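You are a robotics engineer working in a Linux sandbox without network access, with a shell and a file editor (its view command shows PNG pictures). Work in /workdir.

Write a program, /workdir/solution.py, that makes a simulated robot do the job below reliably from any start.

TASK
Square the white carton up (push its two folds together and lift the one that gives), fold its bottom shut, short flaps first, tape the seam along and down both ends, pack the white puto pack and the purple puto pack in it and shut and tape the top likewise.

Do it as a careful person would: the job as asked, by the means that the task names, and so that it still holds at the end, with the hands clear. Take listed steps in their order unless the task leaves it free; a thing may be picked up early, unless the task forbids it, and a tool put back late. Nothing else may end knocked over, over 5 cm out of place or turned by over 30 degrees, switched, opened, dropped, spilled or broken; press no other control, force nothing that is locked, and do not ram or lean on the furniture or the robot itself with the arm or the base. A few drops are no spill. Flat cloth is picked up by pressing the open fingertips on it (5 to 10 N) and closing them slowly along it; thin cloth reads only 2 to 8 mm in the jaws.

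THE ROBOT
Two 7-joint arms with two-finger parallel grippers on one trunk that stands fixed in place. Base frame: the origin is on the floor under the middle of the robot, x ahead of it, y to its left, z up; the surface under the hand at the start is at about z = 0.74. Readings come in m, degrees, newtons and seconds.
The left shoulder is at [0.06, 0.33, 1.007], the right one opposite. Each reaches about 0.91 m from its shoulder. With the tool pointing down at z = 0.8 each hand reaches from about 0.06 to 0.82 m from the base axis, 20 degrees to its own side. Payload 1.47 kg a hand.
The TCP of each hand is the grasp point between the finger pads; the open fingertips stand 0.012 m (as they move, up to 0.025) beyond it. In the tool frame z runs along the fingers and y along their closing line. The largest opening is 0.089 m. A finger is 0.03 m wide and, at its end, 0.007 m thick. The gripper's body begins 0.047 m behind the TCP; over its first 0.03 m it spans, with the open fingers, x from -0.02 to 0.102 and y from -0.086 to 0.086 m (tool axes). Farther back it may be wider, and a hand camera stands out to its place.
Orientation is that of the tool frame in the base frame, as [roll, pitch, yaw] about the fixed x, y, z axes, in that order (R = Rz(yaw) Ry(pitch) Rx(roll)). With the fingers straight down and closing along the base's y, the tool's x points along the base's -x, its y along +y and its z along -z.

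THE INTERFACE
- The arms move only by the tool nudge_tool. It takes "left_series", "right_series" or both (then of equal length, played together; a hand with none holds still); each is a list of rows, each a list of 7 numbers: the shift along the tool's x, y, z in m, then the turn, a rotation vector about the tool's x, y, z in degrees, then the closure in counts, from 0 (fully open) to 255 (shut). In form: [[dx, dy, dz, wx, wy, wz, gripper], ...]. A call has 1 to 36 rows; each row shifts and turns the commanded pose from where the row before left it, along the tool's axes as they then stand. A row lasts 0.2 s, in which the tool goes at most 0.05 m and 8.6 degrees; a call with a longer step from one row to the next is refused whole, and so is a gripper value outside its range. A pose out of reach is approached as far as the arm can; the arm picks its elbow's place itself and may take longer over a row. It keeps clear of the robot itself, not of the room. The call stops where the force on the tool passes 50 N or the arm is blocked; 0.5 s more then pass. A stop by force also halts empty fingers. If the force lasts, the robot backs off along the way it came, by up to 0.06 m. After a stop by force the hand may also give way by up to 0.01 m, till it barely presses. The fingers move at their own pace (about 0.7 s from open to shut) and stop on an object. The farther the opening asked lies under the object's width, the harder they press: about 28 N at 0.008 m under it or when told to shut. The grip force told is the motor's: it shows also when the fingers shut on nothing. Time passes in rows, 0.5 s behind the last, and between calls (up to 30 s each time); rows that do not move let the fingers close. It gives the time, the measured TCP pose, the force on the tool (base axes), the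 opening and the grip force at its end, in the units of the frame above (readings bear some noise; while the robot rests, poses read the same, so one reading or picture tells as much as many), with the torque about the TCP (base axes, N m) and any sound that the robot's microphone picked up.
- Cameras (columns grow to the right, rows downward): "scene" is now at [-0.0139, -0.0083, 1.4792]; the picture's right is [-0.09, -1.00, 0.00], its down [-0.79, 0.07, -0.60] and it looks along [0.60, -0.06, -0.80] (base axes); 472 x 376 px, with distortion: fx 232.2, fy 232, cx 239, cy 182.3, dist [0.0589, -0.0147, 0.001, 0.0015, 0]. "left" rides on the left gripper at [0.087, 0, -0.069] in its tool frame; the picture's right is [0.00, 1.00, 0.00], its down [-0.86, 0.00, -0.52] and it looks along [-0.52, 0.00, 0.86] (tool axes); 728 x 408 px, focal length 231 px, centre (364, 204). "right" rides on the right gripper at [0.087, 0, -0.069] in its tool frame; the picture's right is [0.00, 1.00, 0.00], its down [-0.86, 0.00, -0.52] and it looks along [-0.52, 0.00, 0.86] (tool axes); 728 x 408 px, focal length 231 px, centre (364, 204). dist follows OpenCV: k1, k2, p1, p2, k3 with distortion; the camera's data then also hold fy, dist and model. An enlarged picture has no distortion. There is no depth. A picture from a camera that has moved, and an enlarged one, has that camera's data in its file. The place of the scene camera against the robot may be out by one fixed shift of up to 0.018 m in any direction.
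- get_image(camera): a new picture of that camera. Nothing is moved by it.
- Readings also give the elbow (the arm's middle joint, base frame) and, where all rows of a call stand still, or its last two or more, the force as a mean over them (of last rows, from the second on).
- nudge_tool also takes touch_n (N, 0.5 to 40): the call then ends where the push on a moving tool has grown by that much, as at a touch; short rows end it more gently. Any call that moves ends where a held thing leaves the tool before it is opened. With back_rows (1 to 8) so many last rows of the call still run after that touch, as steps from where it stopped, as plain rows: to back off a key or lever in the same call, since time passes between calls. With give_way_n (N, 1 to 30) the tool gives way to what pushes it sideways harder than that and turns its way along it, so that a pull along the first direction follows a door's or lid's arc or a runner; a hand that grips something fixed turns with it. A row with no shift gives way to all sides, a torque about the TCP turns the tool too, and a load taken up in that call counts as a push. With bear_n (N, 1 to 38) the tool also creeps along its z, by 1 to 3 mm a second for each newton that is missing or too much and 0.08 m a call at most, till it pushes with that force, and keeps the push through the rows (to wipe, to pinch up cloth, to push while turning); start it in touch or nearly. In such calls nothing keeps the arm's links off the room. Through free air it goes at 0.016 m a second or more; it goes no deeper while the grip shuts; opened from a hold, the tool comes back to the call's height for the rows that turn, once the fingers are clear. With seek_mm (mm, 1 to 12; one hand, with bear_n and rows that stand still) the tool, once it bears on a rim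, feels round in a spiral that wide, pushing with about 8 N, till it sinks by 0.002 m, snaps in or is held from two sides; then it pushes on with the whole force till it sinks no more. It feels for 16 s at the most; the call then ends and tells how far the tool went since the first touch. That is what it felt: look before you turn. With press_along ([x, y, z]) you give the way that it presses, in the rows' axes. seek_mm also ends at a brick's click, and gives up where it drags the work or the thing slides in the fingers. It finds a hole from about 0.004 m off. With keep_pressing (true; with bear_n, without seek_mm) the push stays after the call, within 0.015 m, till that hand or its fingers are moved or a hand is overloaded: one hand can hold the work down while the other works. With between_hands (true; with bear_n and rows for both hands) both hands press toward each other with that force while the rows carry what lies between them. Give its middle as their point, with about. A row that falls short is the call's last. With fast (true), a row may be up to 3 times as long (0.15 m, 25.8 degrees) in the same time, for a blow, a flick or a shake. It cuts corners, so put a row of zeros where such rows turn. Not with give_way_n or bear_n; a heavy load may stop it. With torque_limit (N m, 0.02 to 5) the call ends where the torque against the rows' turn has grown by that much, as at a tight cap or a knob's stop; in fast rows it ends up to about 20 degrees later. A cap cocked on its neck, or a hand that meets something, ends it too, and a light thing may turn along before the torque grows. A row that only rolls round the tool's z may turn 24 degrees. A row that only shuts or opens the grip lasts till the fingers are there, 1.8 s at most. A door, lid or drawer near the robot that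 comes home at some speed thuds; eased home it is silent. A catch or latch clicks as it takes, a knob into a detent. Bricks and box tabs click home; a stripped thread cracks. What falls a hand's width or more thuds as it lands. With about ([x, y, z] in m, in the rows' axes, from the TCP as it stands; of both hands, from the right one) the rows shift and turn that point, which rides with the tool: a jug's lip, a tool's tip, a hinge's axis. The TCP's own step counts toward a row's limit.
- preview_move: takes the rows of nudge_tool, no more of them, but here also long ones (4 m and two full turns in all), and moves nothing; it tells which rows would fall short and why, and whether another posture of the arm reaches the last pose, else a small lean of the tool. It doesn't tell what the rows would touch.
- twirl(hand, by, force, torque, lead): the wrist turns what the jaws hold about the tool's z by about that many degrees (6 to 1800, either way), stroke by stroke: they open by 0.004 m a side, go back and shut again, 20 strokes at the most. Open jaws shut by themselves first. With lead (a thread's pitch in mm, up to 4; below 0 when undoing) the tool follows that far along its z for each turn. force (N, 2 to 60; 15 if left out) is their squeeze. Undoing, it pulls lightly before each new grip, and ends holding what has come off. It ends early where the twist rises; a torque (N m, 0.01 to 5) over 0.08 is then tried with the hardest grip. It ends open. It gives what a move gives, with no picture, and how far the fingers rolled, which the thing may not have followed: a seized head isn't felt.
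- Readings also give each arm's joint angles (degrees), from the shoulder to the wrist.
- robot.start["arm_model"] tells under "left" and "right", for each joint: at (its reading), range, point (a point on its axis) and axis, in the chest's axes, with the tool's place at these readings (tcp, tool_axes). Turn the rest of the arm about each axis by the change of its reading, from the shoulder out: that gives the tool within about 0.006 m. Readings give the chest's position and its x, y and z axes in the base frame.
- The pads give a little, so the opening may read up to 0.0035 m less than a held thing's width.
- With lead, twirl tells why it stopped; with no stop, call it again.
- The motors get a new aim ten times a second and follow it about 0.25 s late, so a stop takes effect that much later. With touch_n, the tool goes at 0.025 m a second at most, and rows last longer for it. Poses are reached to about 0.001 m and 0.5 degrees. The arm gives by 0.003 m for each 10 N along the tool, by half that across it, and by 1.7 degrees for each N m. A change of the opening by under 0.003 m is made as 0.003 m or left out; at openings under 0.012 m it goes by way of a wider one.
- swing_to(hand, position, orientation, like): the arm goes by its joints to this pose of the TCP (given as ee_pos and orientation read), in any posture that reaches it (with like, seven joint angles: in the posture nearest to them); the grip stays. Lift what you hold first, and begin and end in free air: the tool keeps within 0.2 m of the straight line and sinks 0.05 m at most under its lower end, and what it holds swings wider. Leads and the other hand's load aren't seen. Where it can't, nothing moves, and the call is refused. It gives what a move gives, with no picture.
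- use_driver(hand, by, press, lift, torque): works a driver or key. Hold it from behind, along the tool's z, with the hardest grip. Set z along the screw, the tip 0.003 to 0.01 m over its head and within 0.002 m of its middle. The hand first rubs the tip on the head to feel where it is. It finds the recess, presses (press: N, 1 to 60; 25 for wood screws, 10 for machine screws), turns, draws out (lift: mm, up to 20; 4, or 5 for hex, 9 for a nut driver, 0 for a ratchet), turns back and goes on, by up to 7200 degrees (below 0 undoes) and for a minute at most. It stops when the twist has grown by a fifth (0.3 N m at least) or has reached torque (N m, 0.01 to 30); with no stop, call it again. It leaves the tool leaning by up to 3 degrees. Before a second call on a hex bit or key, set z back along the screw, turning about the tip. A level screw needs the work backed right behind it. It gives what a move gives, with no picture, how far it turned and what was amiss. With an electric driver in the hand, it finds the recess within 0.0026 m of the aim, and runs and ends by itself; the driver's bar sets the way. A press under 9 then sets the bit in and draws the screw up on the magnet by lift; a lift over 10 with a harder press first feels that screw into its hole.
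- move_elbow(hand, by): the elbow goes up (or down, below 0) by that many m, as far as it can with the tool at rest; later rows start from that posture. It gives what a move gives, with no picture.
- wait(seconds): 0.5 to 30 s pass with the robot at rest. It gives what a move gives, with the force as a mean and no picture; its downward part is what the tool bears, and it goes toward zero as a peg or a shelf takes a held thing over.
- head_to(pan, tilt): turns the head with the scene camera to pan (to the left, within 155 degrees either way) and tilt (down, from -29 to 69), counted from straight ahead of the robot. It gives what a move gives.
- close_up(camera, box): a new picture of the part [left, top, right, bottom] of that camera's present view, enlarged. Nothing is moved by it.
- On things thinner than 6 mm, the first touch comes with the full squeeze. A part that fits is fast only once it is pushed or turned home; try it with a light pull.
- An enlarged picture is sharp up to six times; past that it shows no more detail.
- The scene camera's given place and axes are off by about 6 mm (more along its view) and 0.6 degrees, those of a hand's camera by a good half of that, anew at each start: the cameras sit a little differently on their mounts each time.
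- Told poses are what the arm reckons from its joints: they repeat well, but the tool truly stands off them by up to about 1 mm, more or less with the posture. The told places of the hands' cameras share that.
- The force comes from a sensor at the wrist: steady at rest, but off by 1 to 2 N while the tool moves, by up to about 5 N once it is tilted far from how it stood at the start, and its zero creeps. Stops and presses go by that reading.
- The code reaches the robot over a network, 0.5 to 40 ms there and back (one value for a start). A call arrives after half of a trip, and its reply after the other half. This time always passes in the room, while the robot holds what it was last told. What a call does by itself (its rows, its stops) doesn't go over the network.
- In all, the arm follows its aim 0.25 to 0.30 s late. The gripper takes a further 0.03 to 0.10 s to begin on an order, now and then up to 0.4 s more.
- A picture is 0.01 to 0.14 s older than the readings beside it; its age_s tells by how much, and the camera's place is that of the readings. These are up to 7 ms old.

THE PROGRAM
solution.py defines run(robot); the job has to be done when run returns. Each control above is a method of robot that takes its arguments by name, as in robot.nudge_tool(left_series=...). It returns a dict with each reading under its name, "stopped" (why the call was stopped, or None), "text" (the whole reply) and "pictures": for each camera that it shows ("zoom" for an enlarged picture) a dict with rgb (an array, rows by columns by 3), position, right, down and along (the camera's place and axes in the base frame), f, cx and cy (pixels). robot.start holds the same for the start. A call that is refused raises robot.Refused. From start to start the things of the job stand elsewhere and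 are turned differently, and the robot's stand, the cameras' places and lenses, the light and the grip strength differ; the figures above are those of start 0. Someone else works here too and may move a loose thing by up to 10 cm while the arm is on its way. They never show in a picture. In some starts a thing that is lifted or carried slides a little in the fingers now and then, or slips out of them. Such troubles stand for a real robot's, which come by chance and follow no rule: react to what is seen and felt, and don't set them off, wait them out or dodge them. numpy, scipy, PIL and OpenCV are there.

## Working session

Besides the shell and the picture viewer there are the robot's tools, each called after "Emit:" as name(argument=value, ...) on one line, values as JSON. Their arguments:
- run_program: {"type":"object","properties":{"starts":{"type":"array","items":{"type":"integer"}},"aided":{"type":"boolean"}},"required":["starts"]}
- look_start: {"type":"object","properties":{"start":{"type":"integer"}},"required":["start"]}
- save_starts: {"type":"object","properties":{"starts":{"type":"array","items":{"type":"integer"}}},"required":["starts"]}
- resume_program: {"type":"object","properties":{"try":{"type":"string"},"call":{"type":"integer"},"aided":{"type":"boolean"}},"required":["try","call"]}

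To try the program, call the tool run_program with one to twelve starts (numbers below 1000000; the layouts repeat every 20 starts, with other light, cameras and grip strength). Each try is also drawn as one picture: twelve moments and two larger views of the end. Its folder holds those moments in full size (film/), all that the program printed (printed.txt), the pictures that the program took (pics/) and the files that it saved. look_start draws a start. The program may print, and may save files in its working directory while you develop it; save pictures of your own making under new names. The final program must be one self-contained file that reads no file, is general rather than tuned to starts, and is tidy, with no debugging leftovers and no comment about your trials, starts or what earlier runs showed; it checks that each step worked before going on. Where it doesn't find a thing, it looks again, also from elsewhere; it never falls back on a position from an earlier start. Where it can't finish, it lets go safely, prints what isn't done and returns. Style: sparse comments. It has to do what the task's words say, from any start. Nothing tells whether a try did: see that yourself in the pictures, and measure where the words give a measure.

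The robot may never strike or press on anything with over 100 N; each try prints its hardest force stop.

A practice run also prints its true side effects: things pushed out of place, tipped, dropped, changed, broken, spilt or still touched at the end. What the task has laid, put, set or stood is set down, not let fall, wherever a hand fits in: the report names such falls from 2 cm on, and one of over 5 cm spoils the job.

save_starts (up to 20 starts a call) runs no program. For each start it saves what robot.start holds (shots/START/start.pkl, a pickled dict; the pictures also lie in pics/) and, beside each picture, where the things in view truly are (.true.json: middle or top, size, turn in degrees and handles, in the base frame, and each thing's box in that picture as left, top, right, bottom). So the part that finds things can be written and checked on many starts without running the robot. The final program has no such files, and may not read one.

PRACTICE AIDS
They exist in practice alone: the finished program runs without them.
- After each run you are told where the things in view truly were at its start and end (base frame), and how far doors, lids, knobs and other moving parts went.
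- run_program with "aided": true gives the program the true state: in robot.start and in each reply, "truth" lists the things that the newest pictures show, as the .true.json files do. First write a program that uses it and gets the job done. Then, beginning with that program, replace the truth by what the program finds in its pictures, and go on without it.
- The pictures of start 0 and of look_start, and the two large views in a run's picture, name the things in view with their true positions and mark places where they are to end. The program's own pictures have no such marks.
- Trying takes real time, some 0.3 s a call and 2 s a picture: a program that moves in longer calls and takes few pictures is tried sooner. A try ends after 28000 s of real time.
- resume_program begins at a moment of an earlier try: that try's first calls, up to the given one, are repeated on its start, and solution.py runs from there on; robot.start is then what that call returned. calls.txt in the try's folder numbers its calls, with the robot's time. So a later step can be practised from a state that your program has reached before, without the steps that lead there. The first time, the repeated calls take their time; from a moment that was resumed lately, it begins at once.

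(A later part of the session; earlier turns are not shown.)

```bash
cd /workdir; cat dev/src/c_job.py | sed -n 1,400p
```

```text
# ---- the job

END, TAIL = 0.113, 0.043                  # half the seam, and how far the roller goes down each end
WALL, TOP = 6.0, 7.0                      # the roller's press in N
TAKING_POSTURE = (-30, 14, 2, 143, 130, 27, -157)
HOLDING_POSTURE = (0, 22, 30, 105, -8, 78, 30)
TAPING_POSTURE = (46, -54, -28, 140, -38, 48, -156)
BRACING_POSTURE = (-22, 100, 100, 85, -50, 72, -68)


def by_tip(point, R, *grip, tip=TIP):
    return (point - tip * R[:, 2], R, *grip)


def leaning(out, lean, x):
    """The tool pointing down with its body leaning towards out."""
    return frame(-cos(lean) * Z - sin(lean) * out, x)


class Job:
    def __init__(self, robot):
        self.hands, self.eyes = Hands(robot), Eyes(robot)
        self.places, self.offered, self.jammed = {}, set(), False
        self.box = self.intended = self.hold = None

    # ---- looking

    def overhead(self, at):
        return vec(np.clip(at[0] - 0.04, 0.3, 0.62), max(at[1], self.hands.wall + 0.12), TABLE + 0.32), turn(Y, -31) @ FORWARD, 0

    def make_way(self, h, at):
        """Takes the other hand out of the way of a hand that is to go there."""
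        other = HANDS[h == "left"]
        if SIDE[other] * (self.hands.aim[other][0][1] - at[1]) < 0.28:
            self.hands.travel({other: [self.overhead(vec(0.48, at[1] + 0.36 * SIDE[other]))]})

    def stations(self, name, *ys):
        """Where to look for a thing: where it was last seen, then at one place after another."""
        return ([self.places[name].centre] if name in self.places else []) + [vec(0.48, y, TABLE) for y in ys]

    def find_pack(self, name):
        for x, y, z in self.stations(name, 0.2, 0.5, -0.1):
            at = vec(x, max(y, -0.1), z)
            self.make_way("left", at)
            self.hands.travel({"left": [self.overhead(at)]})
            seen = self.eyes.pack(name, at)
            if seen:
                self.places[name] = seen
                return seen
        raise Trouble(f"the {name} is nowhere to be seen")

    def find_gun(self):
        sightings = []
        for at in self.stations(GUN, -0.45, -0.15, 0.15):
            for _ in range(2):
                h = HANDS[int(at[1] < -0.02)]
                self.make_way(h, at)
                self.hands.travel({h: [self.overhead(at)]})
                seen = self.eyes.gun(h)
                sightings += [seen] * bool(seen)
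                if not seen or np.linalg.norm(seen.centre - at) < 0.08:
                    break
                at = seen.centre
            if any(place.score > 0.3 for place in sightings):
                break
        if not sightings:
            raise Trouble("the tape gun is nowhere to be seen")
        self.places[GUN] = max(sightings, key=lambda place: place.score)
        return self.places[GUN]

    def look(self):
        """Finds the carton with a hand camera at each end: as it was meant to become, or else as it was."""
        guesses = [box for box in (self.intended, self.box) if box]
        for back in (0, 0, 0.06):
            x, y, _ = guesses[0].centre
            self.hands.travel({h: [(vec(x - back, np.clip(y, -0.16, 0.05) + 0.26 * SIDE[h], 1.08 + back),
                                    leaning(SIDE[h] * Y, 15, SIDE[h] * Y), 0)] for h in HANDS})
            seen = self.eyes.carton(*guesses)
            if seen and seen.near(guesses[0], 0.05):
                break
            guesses = [seen] if seen else [self.eyes.search(box) for box in guesses]
        if not seen:
            raise Trouble("the carton is nowhere to be seen")
        self.box, self.intended = seen, None
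        return seen

    def approach(self, paths):
        self.hands.travel(paths)
        if self.eyes.moved(self.box):
            raise Trouble("the carton has been moved")

    def survey(self):
        hands = self.hands
        hands.shift({h: (1.08 - hands.aim[h][0][2]) * Z for h in HANDS})
        hands.travel({"left": [self.overhead(vec(0.48, 0.2))], "right": [self.overhead(vec(0.48, -0.45))]})
        self.box = self.eyes.search(Box(vec(0, 0), 0, "flat"))
        flat = self.look()
        self.eyes.balance(flat)
        if self.eyes.reversed(flat):
            self.box = flat.at(flat.centre, wrap(flat.yaw + 180))
        for name in PACKS:
            self.find_pack(name)
        self.home = self.find_gun()
        hands.wall = self.eyes.table_end(self.home)
        self.spot = vec(np.clip(flat.centre[0] - 0.02, 0.41, 0.50), -0.16, TABLE)
        self.bench = vec(min(self.spot[0], 0.48), -0.09, TABLE)
        self.stand = Place(vec(np.clip(self.home.centre[0], 0.49, self.spot[0] + 0.08), max(-0.5, hands.wall + 0.18)), 6.0)
        # The gun rises turned a little to the left, which keeps the wrist from straightening out.
        self.ascent = [self.on_gun(Place(self.stand.centre, 12.0), HANDLE, HELD, up) for up in (0.1, 0.26)]
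        self.raised = vec(self.spot[0] + 0.025, -0.46, TABLE + 0.3), turn(Z, 6) @ HELD
        self.hanging = self.raised[0], frame(-X, -sin(4) * Y - cos(4) * Z) @ HELD

    # ---- the packs

    def take_pack(self, name, height, offset=0.0):
        """Grips a pack with the TCP that high over its foot."""
        hands, level = self.hands, 0.17

        def grasp(z):
            R = frame(-Z, heading(wrap(self.places[name].yaw - 20, 180) + 20))
            return self.places[name].centre + z * Z - offset * R[:, 0], R, 0

        self.find_pack(name)
        for _ in range(8):
            expected = self.places[name]
            self.make_way("left", expected.centre)
            hands.travel({"left": [grasp(level), grasp(height)]})
            seen = self.eyes.pack(name, expected.centre)
            still = seen and seen.near(expected, 0.015)
            if still and level < 0.17:
                break
            level = 0.1 if still else 0.17
            if not seen:
                hands.shift({"left": 0.15 * Z})
            self.places[name] = seen or self.find_pack(name)
        else:
            raise Trouble(f"the {name} isn't seen clearly")
        hands.go("left", grasp(0.075))
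        if hands.go("left", grasp(height), touch=4, step=0.004):
            raise Trouble(f"a finger came down on the {name}")
        hands.close("left", 125)
        if abs(hands.gap("left") - 0.055) > 0.005:
            raise Trouble(f"missed the {name}")
        hands.load["left"], self.held_at = name, height

    def set_pack(self, to):
        """Sets the pack down there, or further left if something is in the way."""
        hands, name = self.hands, self.hands.load["left"]
        for place in (to, to + 0.07 * Y, to + 0.14 * Y):
            p, R = hands.aim["left"]
            high = max(p[2], TABLE + self.held_at + 0.1)
            hands.go("left", (vec(*p[:2], high), R), (vec(*place[:2], high), FORWARD), (place + (self.held_at + 0.06) * Z, FORWARD))
            hands.go("left", (place + (self.held_at - 0.003) * Z, FORWARD), touch=7, step=0.005)
            if hands.pose("left")[0][2] < TABLE + self.held_at + 0.025:
                break
        hands.load["left"], self.places[name] = None, Place(place, 0.0)
        hands.close("left", 0)
        hands.shift({"left": 0.14 * Z})

    def park(self, name, y):
        self.take_pack(name, 0.031)
        self.set_pack(vec(self.spot[0] - 0.01, y, TABLE))

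    def pack(self, name, side):
        """Lowers a pack beside a long wall, rolled and weaving so that the gripper passes between the flaps."""
        hands, box = self.hands, self.box
        if name in self.offered and self.packed(name):
            return
        self.take_pack(name, 0.053, 0.012)
        out = side * box.far
        rolled = leaning(-out, 18, -box.left)
        edge = box.centre + 0.006 * Z + 0.0165 * out + 0.012 * box.left
        low = edge + 0.028 * (cos(18) * out + sin(18) * Z) - 0.053 * rolled[:, 2]
        way = [(low + up * Z - inward * out, rolled)
               for up, inward in ((0.2, 0.007), (0.075, 0.007), (0.06, 0.014), (0.03, 0.014), (0.018, 0.002), (-0.001, 0))]
        hands.shift({"left": 0.2 * Z})
        self.approach({"left": way})
        self.offered.add(name)
        hands.go("left", *way[1:], touch=6, step=0.005)
        if hands.pose("left")[0][2] > low[2] + 0.02:
            hands.go("left", *[pose for pose in way[::-1] if pose[0][2] > hands.aim["left"][0][2]], step=0.015)
            raise Trouble(f"the {name} caught on its way in")
        hands.load["left"] = None
        hands.close("left", closure(0.064))
        hands.shift({"left": 0.008 * Z})
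        # The lower finger pushes the pack against the wall while the other passes over its lid.
        hands.close("left", closure(0.033))
        if hands.gap("left") > 0.04:
            hands.close("left", closure(0.064))
        hands.go("left", way[3], way[2], way[0], step=0.015)
        if not self.packed(name):
            raise Trouble(f"the {name} isn't seen in the carton")
        self.look()

    def packed(self, name):
        box = self.box
        self.hands.travel({"left": [(box.centre + 0.27 * Z + 0.03 * box.left, leaning(box.left, 20, -box.left), 0)]})
        return self.eyes.inside(name, box)

    # ---- squaring

    def slide_flat(self):
        """Drags the flat carton under two fingertips until it lies square in front of the robot."""
        hands, place = self.hands, self.bench - 0.03 * Y
        stages = np.linspace(0, 1, 13)

        def at(h, s, z):
            line = heading(90 + np.clip(swivel / 2, -25, 25) + swivel * (np.clip(1.4 * s - 0.4, 0, 1) - 1))
            middle = flat.centre + (place - flat.centre) * min(1, 1.6 * s) - 0.0005 * abs(swivel) * sin(180 * s) * X
            return by_tip(middle + SIDE[h] * 0.11 * line + z * Z, leaning(SIDE[h] * line, 8, np.cross(line, Z)), 255)

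        for _ in range(5):
            flat = self.box
            if np.linalg.norm(flat.centre - place) < 0.02 and abs(flat.yaw) < 6:
                return
            swivel = np.clip(-flat.yaw, -80, 80)
            self.approach({h: [at(h, 0, 0.15)] + [at(h, s, 0.01) for s in stages[::2]] for h in HANDS})
            hands.move({h: [at(h, 0, 0.018)] for h in HANDS})
            height = {}
            for h in HANDS:
                if not hands.go(h, at(h, 0, 0.002), touch=2.5, step=0.002):
                    raise Trouble("the flat carton isn't under the fingers")
                height[h] = hands.aim[h][0][2] - at(h, 0, 0)[0][2] - 0.002
            hands.move({h: [at(h, 0, height[h])] for h in HANDS})
            hands.move({h: [at(h, s, height[h]) for s in stages] for h in HANDS}, step=0.012, twist=3)
            hands.move({h: [at(h, 1, 0.12)] for h in HANDS})
            self.box = flat.at(place, flat.yaw + swivel)
            self.look()
        raise Trouble("the flat carton doesn't follow the fingers")

    def square(self):
        """Pushes the folds together, lifts the right one and leads it past upright, since the card springs back."""
        if self.box.stance != "flat":
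            return
        self.slide_flat()
        hands, flat = self.hands, self.box
        u = -flat.left

        def finger(h, point, lean):
            return by_tip(point, leaning(-SIDE[h] * u, lean, flat.far), 255)

        lean = {"left": 8, "right": 10}
        beside = {h: flat.centre - SIDE[h] * 0.206 * u for h in HANDS}
        self.approach({h: [finger(h, beside[h] + z * Z, lean[h]) for z in (0.12, 0)] for h in HANDS})
        hands.move({h: [finger(h, beside[h] + 0.011 * Z, lean[h])] for h in HANDS})
        for h in HANDS:
            hands.shift({h: -0.017 * Z}, touch=3, step=0.002)
        hands.shift({"left": 0.012 * u + 0.0003 * Z, "right": 0.0055 * Z}, step=0.004)
        if not hands.shift({"right": -0.04 * u}, touch=4, step=0.002):
            raise Trouble("the flat carton isn't between the fingers")
        (stop, left_axes), (start, right_axes) = hands.aim["left"], hands.aim["right"]
        toe = stop + TIP * left_axes[:, 2]

        def fold(angle, press):
            return start + (0.15 - press) * (cos(angle) * u + sin(angle) * Z) - 0.15 * (cos(2) * u + sin(2) * Z), right_axes

        self.intended = Box(flat.centre - 0.075 * u, flat.yaw, "lying")
        hands.go("right", fold(2, 0.004), fold(7, 0.006), fold(8, 0.011), step=0.003)
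        arc = ((15, 0.010, 8), (25, 0.007, 8), (40, 0.004, 8), (55, 0.003, 18), (70, 0.002, 27), (82, 0.002, 35), (92, 0.003, 41))
        hands.move({"right": [fold(a, press) for a, press, _ in arc],
                    "left": [finger("left", toe + 0.008 * (sin(tilt) - sin(8)) * Z, tilt) for *_, tilt in arc]}, step=0.008, twist=3)
        for press in np.arange(0.007, 0.0135, 0.001):
            hands.go("right", fold(92, press), step=0.002)
            if hands.force("right")[2] > 7:
                break
        else:
            raise Trouble("the carton's fold slipped off the finger")
        hands.shift({"left": -0.04 * u + 0.02 * Z}, step=0.01)
        hands.shift({"left": -0.14 * u + 0.16 * Z})
        hands.go("right", *[fold(a, press) for a in range(96, 121, 4)], step=0.006)
        hands.go("right", *[fold(a, press) for a in (125, 130, 135, 140, 145)], step=0.002, touch=5)
        hands.wait(8)
        hands.go("right", *[fold(a, -0.002) for a in (130, 120, 110, 100, 90, 80)], step=0.008)
        hands.shift({"right": 0.03 * u + 0.08 * Z})
        if self.look().stance == "flat":
            raise Trouble("the carton fell flat again")

    # ---- turning over

    def push_left(self, distance):
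        hands, box = self.hands, self.box
        R = leaning(-box.left, 30, -box.left)
        tip = lambda s, up=0.0: by_tip(box.top + (s - 0.125) * box.left + (up - 0.03) * Z, R, 255)
        self.approach({"right": [tip(-0.02, 0.2), tip(-0.02), tip(distance)]})
        hands.go("right", tip(-0.02), tip(distance), step=0.01, touch=10)
        hands.shift({"right": 0.2 * Z - 0.02 * box.left})
        if self.look().near(box, 0.01):
            raise Trouble("the carton is too near the wall")

    def carry(self, stance, place):
        """Squeezes the carton by its ends and brings it to the place; for a new stance its near side turns up."""
        hands, box = self.hands, self.box
        roll = 90 * (stance != box.stance)
        after = Box(place, 0.0, stance, OPEN, max(box.back, box.flaps[0])) if roll else box.at(place, 0.0)
        if not roll and box.near(after, 0.012) and abs(box.yaw) < 4:
            return
        if box.centre[1] < hands.wall + 0.44:
            self.push_left(hands.wall + 0.47 - box.centre[1])
            return self.carry(stance, place)
        lifted = max(box.height, after.height) + (0.055 if roll else 0.002)
        middle = box.centre + (box.height + 0.008) * Z - (0.015 if roll and stance == "upright" else 0) * box.far
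        aim = turn(box.left, -0.37 * roll) @ -Z

        def pinch(h, half, up=0.0):
            out = SIDE[h] * box.left
            R = frame(cos(42) * aim - sin(42) * out, out)
            return middle + half * out + up * Z - R @ vec(-0.014, 0, 0.0238), R, 110

        def carried(pose, s, height):
            R = turn(Z, -box.yaw * s) @ turn(box.left, roll * s)
            centre = box.centre + s * (after.centre - box.centre) + height * Z
            return centre + R @ (pose[0] - box.centre - box.height * Z), R @ pose[1]

        stages = np.linspace(0, 1, 16)
        self.approach({h: [pinch(h, 0.18, 0.16), pinch(h, 0.15, 0.04), pinch(h, 0.125)]
                       + [carried(pinch(h, 0.11), s, lifted) for s in stages[::3]] for h in HANDS})
        hands.move({h: [pinch(h, 0.15, 0.04), pinch(h, 0.135)] for h in HANDS})
        # A push of this size only builds up once the carton has slid against the other hand.
        if not hands.move({h: [pinch(h, 0.10)] for h in HANDS}, touch=3, step=0.003):
            raise Trouble("the carton isn't between the hands")
        hands.shift({h: -0.0035 * SIDE[h] * box.left for h in HANDS})
        held, self.intended = dict(hands.aim), after
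        over = min(lifted, after.height + 0.012)
        hands.move({h: [carried(held[h], s, lifted) for s in stages] + [carried(held[h], 1, over)] for h in HANDS},
                   step=0.02, twist=6.1)
        hands.move({h: [carried(held[h], 1, after.height - (0.012 if roll else 0))] for h in HANDS}, touch=2, step=0.002)
        hands.shift({h: 0.012 * SIDE[h] * after.left for h in HANDS}, step=0.004)
        hands.shift({h: 0.04 * SIDE[h] * after.left + 0.14 * Z for h in HANDS})
        seen = self.look()
        if seen.stance != stance or not seen.near(after, 0.03):
            raise Trouble("the carton slipped from the hands")
        if roll and seen.near(after, 0.012):
            # The hands know better where they have set it than the cameras do.
            self.eyes.bias += seen.centre - after.centre
            self.box = seen.at(after.centre, seen.yaw)

    # ---- flaps

    def check_folded(self, flaps, *sides):
        self.box = self.box.folded(flaps)
        box = self.look()
        if min(self.eyes.flap(box, heading(box.yaw + side)) for side in sides) < 40:
            raise Trouble("a flap still stands up")

    def bend(self, paths, step):
        if self.hands.move(paths, step=step, touch=12):
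            raise Trouble("a flap jams")

    def spread(self):
        """Bends the long flaps outwards a little, so that the short ones pass between them."""
        for out in (self.box.far, -self.box.far):
            edge = lambda angle, press: self.on_edge(out, angle, press, -10)
            self.approach({"right": [edge(2, -0.05), edge(-14, 0)]})
            self.hands.go("right", edge(2, -0.012))
            self.bend({"right": [edge(2, 0.005), edge(-14, 0.005), edge(-6, -0.003)]}, 0.004)
            self.hands.shift({"right": 0.05 * Z})
        self.look()

    def fold_short(self):
        self.carry(self.box.stance, self.bench)
        if self.jammed:
            self.spread()
        hands, box = self.hands, self.box

        def finger(h, angle, clear=0.0, reach=0.048):
            out = SIDE[h] * box.left
            R = leaning(out, 15, out)
            normal, along = cos(angle) * out + sin(angle) * Z, cos(angle) * Z - sin(angle) * out
            hinge = box.top + 0.1115 * out - 0.003 * Z
            return by_tip(hinge + reach * along + normal * (0.0015 + clear + 0.016 * abs(R[:, 0] @ normal)), R, 255)

        self.approach({h: [finger(h, 0, 0.03, 0.11), finger(h, 120)] for h in HANDS})
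        hands.move({h: [finger(h, 0, 0.025)] for h in HANDS})
        self.jammed = hands.move({h: [finger(h, a) for a in range(0, 121, 10)] for h in HANDS}, step=0.005, touch=12)
        if self.jammed:
            raise Trouble("the short flaps jam on the long ones")
        hands.wait(8)
        hands.move({h: [finger(h, a) for a in (105, 90, 75, 60)] for h in HANDS}, step=0.01)
        hands.shift({h: 0.1 * Z + 0.03 * SIDE[h] * box.left for h in HANDS})
        self.check_folded((0, 65, 0, 65), 90, -90)

    def on_edge(self, out, angle, press, lean, aside=0.0):
        """The shut fingertips bearing on a long flap's free edge, which folds it without sliding the carton."""
        box = self.box
        R = leaning(out, lean, -box.far)
        edge = box.top + 0.0765 * out + 0.0755 * (cos(angle) * Z - sin(angle) * out)
        return by_tip(edge + aside * out + press * R[:, 2], R, 255)

    def fold_near(self):
        """The left hand holds both short flaps down until the near long flap has passed over their edges."""
        hands, box = self.hands, self.box
        R = leaning(box.far, 10, box.far)
        hold = lambda z, aside=0.0: by_tip(box.top + 0.028 * box.far + aside * box.left + z * Z, R, 0, tip=0.0123)
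        edge = lambda angle, press: self.on_edge(-box.far, angle, press, 25)
        hands.adopt("left", HOLDING_POSTURE, hold(0), hold(0.12, 0.2))
        self.approach({"left": [hold(0.12, 0.2), hold(0.055), hold(0)], "right": [edge(0, -0.05), edge(88, 0)]})
        hands.move({"left": [hold(0.055, 0.08), hold(0.05)], "right": [edge(0, -0.03), edge(0, -0.012)]})
        hands.go("left", hold(-0.011), step=0.01)
```

```bash
cd /workdir; cat dev/src/c_job.py | sed -n 400,761p
```

```text
        hands.go("left", hold(-0.011), step=0.01)
        hands.go("right", edge(0, 0.003), step=0.004)
        self.bend({"right": [edge(a, 0.003) for a in range(5, 31, 5)]}, 0.004)
        hands.go("left", hold(0.055), hold(0.06, 0.1), hold(0.12, 0.24))
        self.bend({"right": [edge(a, 0.003) for a in (36, 42, 50, 60, 70, 80)]}, 0.005)
        self.let_rise(edge)
        self.check_folded((47, 87, 0, 87), 180)

    def fold_far(self):
        hands, box = self.hands, self.box
        edge = lambda angle, press: self.on_edge(box.far, angle, press, 3, 0.004)
        self.approach({"right": [edge(0, -0.05), edge(88, 0)]})
        hands.go("right", edge(0, -0.012))
        hands.go("right", edge(0, 0.003), step=0.004)
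        self.bend({"right": [edge(a, 0.003) for a in range(5, 86, 8)]}, 0.005)
        self.let_rise(edge)
        self.check_folded((47, 87, 47, 87), 0)

    def let_rise(self, edge):
        self.hands.wait(4)
        self.hands.go("right", *[edge(a, -0.002) for a in (70, 55, 40)], step=0.012)
        self.hands.shift({"right": 0.09 * Z})

    # ---- handling the tape gun

    @staticmethod
    def on_gun(place, point, axes, up=0.0):
        return place.of_gun(point) + up * Z, turn(Z, place.yaw) @ axes

    def grip_gun(self, h, p, R):
        hands = self.hands
        hands.go(h, (p + 0.05 * Z, R, 130))
        if hands.go(h, (p, R), step=0.005, touch=5) and hands.aim[h][0][2] > p[2] + 0.004:
            raise Trouble("a finger came down on the tape gun")
        hands.close(h, 255)
        if abs(hands.gap(h) - 0.021) > 0.005:
            raise Trouble("missed the tape gun's handle")
        hands.load[h] = GUN

    def leave_gun(self, h, place):
        hands = self.hands
        hands.load[h], self.hold, self.places[GUN] = None, None, place
        hands.close(h, 130)
        hands.shift({h: -0.05 * hands.aim[h][1][:, 2] + 0.01 * Z}, step=0.015)
        hands.shift({h: 0.22 * Z})

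    def slide_gun(self, h, gun, place):
        """Slides the gun by its handle, turning it where there is room; it is lifted if the carton is in the way."""
        hands, swivel = self.hands, wrap(place.yaw - gun.yaw)
        lift = (self.box.height + 0.2) * ((gun.centre[1] - self.box.centre[1]) * (place.centre[1] - self.box.centre[1]) < 0)
        turning = [(Place(place.centre, gun.yaw + s * swivel), 0.001) for s in np.linspace(0, 1, 7)] * int(abs(swivel) > 45)
        stops = [(gun, 0.25), (gun, 0), *([(gun, lift), (place, lift), (place, 0.1)] if lift else turning), (place, 0.001)]
        paths = [[(*self.on_gun(at, HANDLE, turn(Z, side) @ FORWARD, up), 130) for at, up in stops] for side in (0, 180)]
        poses = paths[hands.easiest(h, paths)]
        hands.travel({h: poses})
        self.grip_gun(h, *poses[1][:2])
        hands.go(h, *[pose[:2] for pose in poses[2:]], step=0.012, twist=3)
        self.leave_gun(h, place)

    def drag_gun(self, h, gun, way):
        """Draws the gun along with the fingertips pressed on its roll, behind the knob; on edge, this topples it."""
        hands = self.hands
        x, y, _ = gun.of_gun(ROLL - 0.023 * Z) - 0.028 * unit(way) * (gun.stance in LYING)
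        R = leaning(unit(way), 15 if y > hands.wall + 0.07 else 28, unit(way))
        tip = lambda z, s=0: by_tip(vec(x, max(y, hands.wall + 0.025), TABLE + z) + s * way, R, 255)
        hands.travel({h: [tip(0.3), tip(0.05), tip(0.05, 1)]})
        if not hands.go(h, tip(0.035), touch=4, step=0.005):
            raise Trouble("the tape gun isn't under the fingers")
        for _ in range(3):
            hands.bear(h, -Z, 12, 0.5)
            if hands.shift({h: way / 3}, step=0.005, touch=20):
                break
        hands.shift({h: (TABLE + 0.32 - hands.aim[h][0][2]) * Z})
        self.places[GUN] = Place(gun.centre + way, gun.yaw)

    def upend_gun(self, h, gun, place):
        """Lets an overturned gun hang from its butt, turns it and lays it down nose first on its plate."""
        hands, length = self.hands, 0.284
        butt, ahead = gun.of_gun(BUTT), heading(place.yaw)
        nose = place.of_gun(BUTT) * (1, 1, 0) + length * ahead + TABLE * Z
        above, landing = vec(nose[0] - 0.2, nose[1], TABLE + 0.34), nose - 0.09 * ahead + 0.31 * Z

        def path(spin, side):
            axes = lambda s, tilt: turn(Z, gun.yaw + s * spin) @ turn(Y, tilt) @ turn(Z, side) @ FORWARD
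            lay = lambda a: (nose + length * (cos(a) * Z - sin(a) * ahead), axes(1, 60 * min(1, (84 - a) / 50)))
            hang = [(vec(*butt[:2], above[2]), axes(0, 0)), *[(above, axes(s, 30)) for s in np.linspace(0, 1, 7)],
                    (landing + 0.03 * Z, axes(1, 60)), (landing, axes(1, 60))]
            return [(butt + 0.25 * Z, axes(0, 0), 130), (butt, axes(0, 0)), *hang, lay(45), lay(84)], lay

        spin = wrap(place.yaw + 180 - gun.yaw)
        plans = [path(s, side) for side in (0, 180) for s in (spin, spin - np.copysign(360, spin))]
        poses, lay = plans[hands.easiest(h, [poses for poses, _ in plans])]
        hands.travel({h: poses})
        self.grip_gun(h, *poses[1])
        hands.go(h, *poses[2:-2], step=0.02, twist=5)
        if not hands.shift({h: -0.13 * Z}, touch=1.5, step=0.003):
            raise Trouble("the tape gun's nose finds no table")
        p = hands.aim[h][0]
        angle = np.degrees(np.arccos(min((p[2] - TABLE) / length, 0.97)))
        nose += p - lay(angle)[0] + (lay(angle)[0][2] - p[2]) * Z
        hands.go(h, *[lay(a) for a in np.linspace(angle, 80, 8)], step=0.012)
        hands.go(h, lay(84), touch=5, step=0.003)
        self.leave_gun(h, place)

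    def free_spot(self, point, back=0.2):
        """The nearest place, on the same side of the carton, where a hand has room to come down."""
        x, y, middle = np.clip(point[0], max(self.spot[0] - back, 0.3), self.spot[0] + 0.16), point[1], self.box.centre[1]
        if self.box.stance != "flat":
            y = min(y, middle - 0.21) if y < middle else max(y, middle + 0.21)
        return vec(x, max(y, self.hands.wall + 0.1), point[2])

    def toppling(self, gun):
        """The way to tip a gun that stands on edge: onto its plate if there is room."""
        way, roll = -0.08 * turn(Z, gun.yaw) @ STANCES[gun.stance][1][:, 2], gun.of_gun(ROLL)
        lack = lambda point: np.linalg.norm(self.free_spot(point, 0.04) - point)
        return way if lack(roll + way) <= lack(roll - way) + 0.01 else -way

    def place_gun(self, goal, tolerance=0.025):
        """Brings the gun to lie there on its plate, from wherever and however it lies."""
        for _ in range(12):
            gun = self.find_gun()
            upright, beyond = gun.stance == "right way up", gun.centre[1] > self.box.centre[1]
            there = lambda place, off: upright and gun.near(place, off) and abs(wrap(gun.yaw - place.yaw)) < 8
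            if there(goal, tolerance):
                return
            # Left of the carton, the left hand first lays it within reach of the right one.
            relay = Place(vec(0.5, self.box.centre[1] + 0.25), 0)
            h, room = ("left", relay) if beyond and not there(relay, 0.04) else ("right", self.stand)
            grip = gun.of_gun(HANDLE if upright else BUTT)
            way, homeward = self.free_spot(grip) - grip, 0.07 * unit(room.centre + 0.03 * X - gun.centre)
            self.make_way(h, grip)
            try:
                if gun.stance not in LYING:
                    self.drag_gun(h, gun, self.toppling(gun))
                elif gun.score < 0.25:
                    self.drag_gun(h, gun, homeward)
                elif np.linalg.norm(way) > 0.015:
                    self.drag_gun(h, gun, unit(way) * min(np.linalg.norm(way) + 0.02, 0.12))
                elif upright:
                    self.slide_gun(h, gun, room if beyond or abs(wrap(gun.yaw - goal.yaw)) > 45 else goal)
                else:
                    self.upend_gun(h, gun, room)
            except OutOfReach:
                self.drag_gun(h, gun, homeward)
        raise Trouble("the tape gun won't lie as it should")

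    def take_gun(self):
        """Takes the gun and swings it nose down, beside the carton's right end."""
        hands, gun, self.hold = self.hands, self.places[GUN], (HANDLE, HELD)
        hands.go("right", (*self.ascent[0], 130))
        self.grip_gun("right", *self.on_gun(gun, *self.hold))
        axes, hub = self.eyes.held_gun(*hands.pose("right"))
        self.hub_error = hub - axes.T @ (ROLL - HANDLE)
        if np.linalg.norm(self.hub_error) > 0.025:
            self.leave_gun("right", gun)
            raise Trouble("the tape gun's handle is gripped in the wrong place")
        hands.go("right", self.on_gun(gun, *self.hold, 0.04), *self.ascent, self.raised, step=0.04)
        self.raised_posture = hands.joints("right")
        hands.adopt("right", TAPING_POSTURE, self.roller_at(-END - 0.06, 0.04, -2), self.hanging)
        if not self.regard_hold():
            raise Trouble("the tape gun has slid in the fingers")

    def regard_hold(self):
        """Measures how the gun now sits in the fingers; returns whether that is good enough to tape."""
        axes, hub = self.eyes.held_gun(*self.hands.pose("right"))
        self.hold = ROLL - axes @ (hub - self.hub_error), axes
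        return np.linalg.norm(self.hold[0] - HANDLE) < 0.015 and np.linalg.norm(rotvec(axes @ HELD.T)) < np.radians(10)

    def put_gun(self, clear=0.04):
        hands = self.hands
        p, R = hands.aim["right"]
        if np.linalg.norm(rotvec(R @ HELD.T)) > 1.5:
            across = [self.roller_at(-END - 0.06, clear, -2)] * int(p[1] > self.box.centre[1] - END - 0.09)
            hands.go("right", *across, self.hanging, step=0.04)
            hands.swing("right", *self.raised, self.raised_posture)
        self.regard_hold()
        descent = [pose for pose in self.ascent[::-1] if pose[0][2] < hands.aim["right"][0][2] + 0.05]
        hands.go("right", *descent, *[self.on_gun(self.stand, *self.hold, up) for up in (0.07, 0.02)], step=0.04)
        hands.go("right", self.on_gun(self.stand, *self.hold, -0.003), touch=7, step=0.005)
        self.leave_gun("right", self.stand)

    # ---- taping

    def roller_at(self, along, up, tilt):
        """The roller's middle over the seam; the handle tilts from upright towards the left."""
        box, (grip, axes) = self.box, self.hold
        G = frame(-box.far, -sin(tilt) * box.left - cos(tilt) * Z)
        return box.face + along * box.left + up * Z + self.bias - G @ (ROLLER - grip), G @ axes

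    def pressing(self, along, up, tilt, facing, force):
        """The roller pressed on a point of the seam that faces so many degrees up from the left."""
        normal, limp = vec(cos(facing), sin(facing)), vec(cos(tilt - 9.5), -sin(tilt - 9.5))
        give = force * (0.0005 * normal + 0.0012 * limp * (limp @ normal))
        return self.roller_at(*(vec(along, up) + 0.012 * normal - give), tilt)

    def roll(self, *stops, step=0.006):
        """Rolls through the stops and sets the press right at the last."""
        hands, (*_, tilt, facing, force) = self.hands, stops[-1]
        normal = cos(facing) * self.box.left + sin(facing) * Z
        give = 0.0005 + 0.0012 * cos(facing + tilt - 9.5) ** 2
        for _ in range(8):
            hands.go("right", *[self.pressing(*stop) for stop in stops], step=step, twist=4)
            # A roller that is caught on the rim would drag the carton; eased off, it climbs over.
            caught = facing == 90 and hands.force("right") @ self.box.left < -4
            lack = -6 if caught else force - hands.force("right") @ normal
            if abs(lack) < 1.2:
                return
            self.bias, stops = self.bias - normal * np.clip(lack * give, -0.005, 0.005), stops[-1:]
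        raise Trouble("the roller doesn't bear on the carton")

    def tape_first_end(self):
        """The left hand holds the long flaps shut while the tape goes up the right end and onto them."""
        hands, box = self.hands, self.box
        R = leaning(box.left, 11, box.left)
        hold = lambda z: by_tip(box.face + 0.03 * box.left + z * Z, R, 82, tip=0.021)
        self.bias = np.zeros(3)
        hands.adopt("right", TAKING_POSTURE, *[self.on_gun(self.places[GUN], HANDLE, HELD, up) for up in (0, 0.05)], *self.ascent)
        self.approach({"left": [hold(0.12), hold(0)]})
        hands.go("left", hold(0.06))
        hands.go("left", hold(0), step=0.01)
        hands.bear("left", -Z, 13, 0.6)
        self.take_gun()
        hands.go("right", self.roller_at(-END - 0.03, -TAIL, -2))
        hands.tare("right")
        self.roll((-END, -TAIL, -2, 180, WALL), step=0.004)
        self.roll((-END, -0.026, -2, 180, WALL))
        self.roll((-END, -0.008, -2, 180, WALL))
        corner = [(-END + 0.001, 0, -2, facing, WALL) for facing in (180, 150, 120, 90)]
        self.bias += 0.003 * Z
        self.roll(*corner, (-END + 0.009, 0, -2, 90, TOP), step=0.003)
        self.roll((-0.08, 0, -2, 90, TOP))
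        self.roll((-0.055, 0, -2, 90, TOP))
        hands.shift({"left": 0.07 * Z + 0.03 * box.left})

    def tape_second_end(self):
        """Tapes along the seam and, with the left hand bracing the carton from behind, down the left end."""
        hands, box = self.hands, self.box
        out = heading(box.yaw + 55)
        R = leaning(out, 60, -out)
        hold = lambda z: by_tip(box.face + 0.045 * box.far + 0.035 * box.left + (z + 0.014) * Z, R, 255)
        aside = hold(0.07)[0] + 0.02 * box.far + 0.06 * box.left, R, 255
        ready = vec(aside[0][0], 0.18, 1.1), R, 255
        hands.go("left", (ready[0] - 0.05 * X, hands.aim["left"][1], 255))
        hands.adopt("left", BRACING_POSTURE, hold(0), aside, ready, elbow=Y - 0.2 * Z)
        for along, tilt in ((-0.025, 9), (0.005, 20), (0.035, 30), (0.065, 40), (0.095, 50)):
            self.roll((along, 0, tilt, 90, TOP), step=0.012)
        try:
            hands.go("left", aside, hold(0.03), hold(0.008))
            hands.tare("left")
            hands.bear("left", -Z, 13, 0.7)
            self.roll_down_and_cut()
        finally:
            hands.go("left", hold(0.03), aside, ready)
        hands.go("right", self.roller_at(END + 0.04, 0.04, 32), self.roller_at(0, 0.04, 10))

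    def roll_down_and_cut(self):
        hands = self.hands
        self.roll((END - 0.003, 0, 50, 90, TOP))
        hands.go("right", self.roller_at(END + 0.018, 0.011, 50), step=0.005)
        # The wall's rim would jam the roller, so the tape is dabbed on past it.
        for up in (-0.003, -0.011, -0.02):
            hands.go("right", self.roller_at(END + 0.018, up, 50), step=0.005)
            self.roll((END, up, 50, 0, WALL), step=0.004)
            if up > -0.02:
                hands.go("right", self.roller_at(END + 0.018, up, 50), step=0.005)
        self.roll((END, -0.032, 50, 0, WALL))
        self.roll((END, -TAIL, 50, 0, WALL))
        # Raising the handle brings the blade onto the tape.
        for tilt, back in ((42, 0), (38, 0.002), (34, 0.005), (30, 0.008)):
            hands.go("right", self.pressing(END + back, -TAIL, tilt, 0, WALL), twist=3)
            if hands.heard("snap"):
                break
        self.intended = self.box.folded(SHUT)
        hands.go("right", self.roller_at(END + 0.035, -TAIL, 36), step=0.006)

    def tape(self):
        if not self.eyes.taped(self.box):
            self.place_gun(self.stand)
            self.carry(self.box.stance, self.spot)
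            self.tape_first_end()
            self.tape_second_end()
            self.put_gun()
            if not self.eyes.taped(self.look()):
                raise Trouble("the tape doesn't cover the seam and both ends")
        self.box = self.box.folded(SHUT)

    # ---- the whole of it

    def free_hand(self, h):
        """Lifts the hand clear, after putting down what it still holds."""
        hands = self.hands
        if abs(hands.gap(h) - (0.021 if hands.load[h] == GUN else 0.055)) > 0.005:
            hands.load[h] = None
        if hands.load[h] in PACKS:
            self.set_pack(self.places[hands.load[h]].centre)
        elif hands.load[h] and self.hold:
            self.bias = np.zeros(3)
            hands.shift({h: 0.003 * np.clip(hands.force(h), -8, 8)}, step=0.006)
            if hands.aim[h][0][1] > self.box.centre[1] - END - 0.09:
                hands.shift({h: max(0, self.roller_at(0, 0.09, 0)[0][2] - hands.aim[h][0][2]) * Z}, step=0.015)
            self.put_gun(0.09)
        elif hands.load[h]:
            hands.shift({h: (TABLE + 0.03 - hands.aim[h][0][2]) * Z}, touch=8, step=0.005)
            self.leave_gun(h, self.places[GUN])
        elif hands.aim[h][0][2] < TABLE + 0.32:
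            hands.shift({h: -0.03 * hands.aim[h][1][:, 2]}, step=0.01)
            hands.shift({h: max(0, TABLE + 0.33 - hands.aim[h][0][2]) * Z})
        if h == "right" and hands.aim[h][0][1] > -0.1:
            hands.shift({h: (-0.25 - hands.aim[h][0][1]) * Y})

    def back_off(self):
        for tries, h in itertools.product(range(3), HANDS):
            self.hold = self.hold if tries < 2 else None
            try:
                self.free_hand(h)
            except Trouble as why:
                print(f"backing off: {why}")

    def attempt(self, name, step, *how):
        for tries in range(1, 11):
            try:
                if tries > 1 and step != self.survey:
                    self.look()
                return step(*how)
            except Trouble as why:
                print(f"{name}: {why}")
                self.back_off()
        raise Trouble(f"gave up after {tries} tries")

    def steps(self):
        yield "find the things", self.survey
        yield "lay the tape gun ready", self.place_gun, self.stand
        for name, y in zip(sorted(PACKS, key=lambda n: -self.places[n].centre[1]), (0.48, 0.34)):
            yield f"set the {name} aside", self.park, name, y
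        yield "square the carton", self.square
        yield "turn it bottom up", self.carry, "inverted", self.bench
        yield from self.shutting("bottom")
        yield "turn it on its side", self.carry, "lying", self.bench
        yield "stand it upright", self.carry, "upright", self.bench
        for name, side in zip(PACKS, (1, -1)):
            yield f"pack the {name}", self.pack, name, side
        yield from self.shutting("top")
        yield "put the tape gun back", self.place_gun, self.home, 0.02

    def shutting(self, end):
        yield f"fold the short {end} flaps", self.fold_short
        yield f"fold the near {end} flap", self.fold_near
        yield f"fold the far {end} flap", self.fold_far
        yield f"tape the {end}", self.tape
        if end == "bottom":
            yield "lay the tape gun aside", self.place_gun, self.stand


def run(robot):
    job = Job(robot)
    for name, step, *how in job.steps():
        try:
            job.attempt(name, step, *how)
        except Trouble as why:
            print(f"Not done: {name} ({why}), nor the steps after it.")
            return
    print("The carton is squared, packed, shut and taped.")
```

```bash
cd /workdir; python3 dev/tape.py 082; grep -n "jams" -B6 -A25 runs/082_start83/log.txt | cut -c1-200 | head -60
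```

```text
082_start79 inv seam 0.98 tail 59 inv seam 0.99 tail 63 upr seam 1.00 tail 108 upr seam 0.97 tail 5
082_start82 inv seam 1.00 tail 62 inv seam 1.00 tail 63 upr seam 1.00 tail 110 upr seam 1.00 tail 6
082_start83 inv seam 1.00 tail 5 inv seam 1.00 tail 62 upr seam 1.00 tail 104 upr seam 1.00 tail 5
082_start84 inv seam 1.00 tail 63 inv seam 1.00 tail 64 upr seam 1.00 tail 109 upr seam 1.00 tail 109
082_start88 inv seam 1.00 tail 62 inv seam 0.96 tail 60 upr seam 1.00 tail 110 upr seam 1.00 tail 109
082_start89 inv seam 1.00 tail 62 inv seam 1.00 tail 63 upr seam 1.00 tail 105 upr seam 1.00 tail 109
106-246 fold_near:1108 l[0.439 -0.1 0.978] F[-0.1 0.1 -0.1] r[0.316 -0.101 1.024] F[0.2 -0.2 0.1]  
107-248 fold_near:1109 l[0.439 -0.1 0.918] F[-0.1 0.3 2.9]  
108-249 fold_near:1110 r[0.323 -0.101 1.012] F[0.2 -0.8 3.9] e[-0 1 2]  
109-252 bend:1057 r[0.36 -0.1 1.004] F[-1.7 -0.3 6.1] e[-0 0 4]  
110-255 fold_near:1112 l[0.436 0.14 1.046] F[0.2 0.2 -0.2]  
111-257 bend:1057 r[0.375 -0.099 1.004] F[-1.6 -1.3 4.9] row 6 (right hand): touch 
112:fold the near bottom flap: a flap jams
113-259 free_hand:1414 l[0.442 0.14 1.076] F[0.3 0.1 0 ]  
114-259 free_hand:1415 l[0.442 0.14 1.076] F[0.2 0.2 0.1]  
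115-261 free_hand:1414 r[0.361 -0.1 1.028] F[0.1 0 -0.3] e[-1 -0 -3]  
116-262 free_hand:1415 r[0.361 -0.1 1.067] F[-0.1 -0.2 -0.5] e[-0 -1 -3]  
117-263 free_hand:1417 r[0.361 -0.25 1.067] F[-0.3 0 0.1]  
118-268 look:787 SW r[0.409 -0.36 1.08 ] F[-0.6 2.1 0.6] q[-13 -23 -1 121 14 85 74]  
119-272 look:787 l[0.409 0.16 1.08 ] F[-0.4 0 0.3] q[-5 -23 18 122 22 78 98] r[0.409 -0.36 1.08 ] F[-0.1 2 0.8] q[-13 -23 -1 121 14 85 74]  
120-   V50 carton inverted [ 0.436 -0.106] -0.0
121-275 fold_near:1106 SW l[0.467 0.094 1.048] F[0.9 -0.2 -0.5] q[1 6 29 96 2 87 29]  
122-280 approach:799 SW r[0.329 -0.107 1.058] F[0.3 -1.9 -0.9] q[ 53 -40 -2 142 -23 63 -120]  
123-281 approach:799 r[0.328 -0.107 1.058] F[0.3 -2 -0.8] q[ 53 -40 -2 143 -23 63 -120]  
124-284 fold_near:1108 l[0.467 -0.106 0.977] F[0 0.1 -0.2] r[0.345 -0.107 1.024] F[-0.3 0.2 -0.2]  
125-286 fold_near:1109 l[0.468 -0.106 0.918] F[-0.3 0 2.8]  
126-287 fold_near:1110 r[0.351 -0.106 1.011] F[0.2 0 -0.2]  
127-290 bend:1057 r[0.388 -0.107 1.002] F[-2.5 0.5 1.5]  
128-293 fold_near:1112 l[0.467 0.133 1.046] F[-0.1 0 0 ]  
129-297 bend:1057 r[0.425 -0.106 0.951] F[0 -0.4 4.3] e[0 0 3]  
130-303 let_rise:1129 r[0.396 -0.107 0.998] F[-0.5 0.6 -0.8]  
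131-305 let_rise:1130 r[0.397 -0.107 1.087] F[-0.2 -0.2 -0.2]  
132-309 look:787 SW r[0.436 -0.367 1.08 ] F[-0.1 1.9 0.2] q[-12 -18 -2 117 14 84 74]  
133-312 look:787 l[0.437 0.154 1.08 ] F[-0.6 -0.3 0 ] q[-14 -19 26 117 24 78 97] r[0.436 -0.366 1.08 ] F[-0.2 2.4 0.2] q[-12 -18 -2 117 14 84 74]  
134-   V56 carton inverted [ 0.441 -0.111] -1.7
135-   V56 flap 45
136-319 approach:799 SW r[0.525 -0.114 1.066] F[0.1 -1 -0.1] q[ 14 9 12 89 -1 85 -153]  
137-320 approach:799 r[0.525 -0.114 1.066] F[0.1 -1.3 0.2] q[ 14 9 12 89 -1 85 -153]  
```

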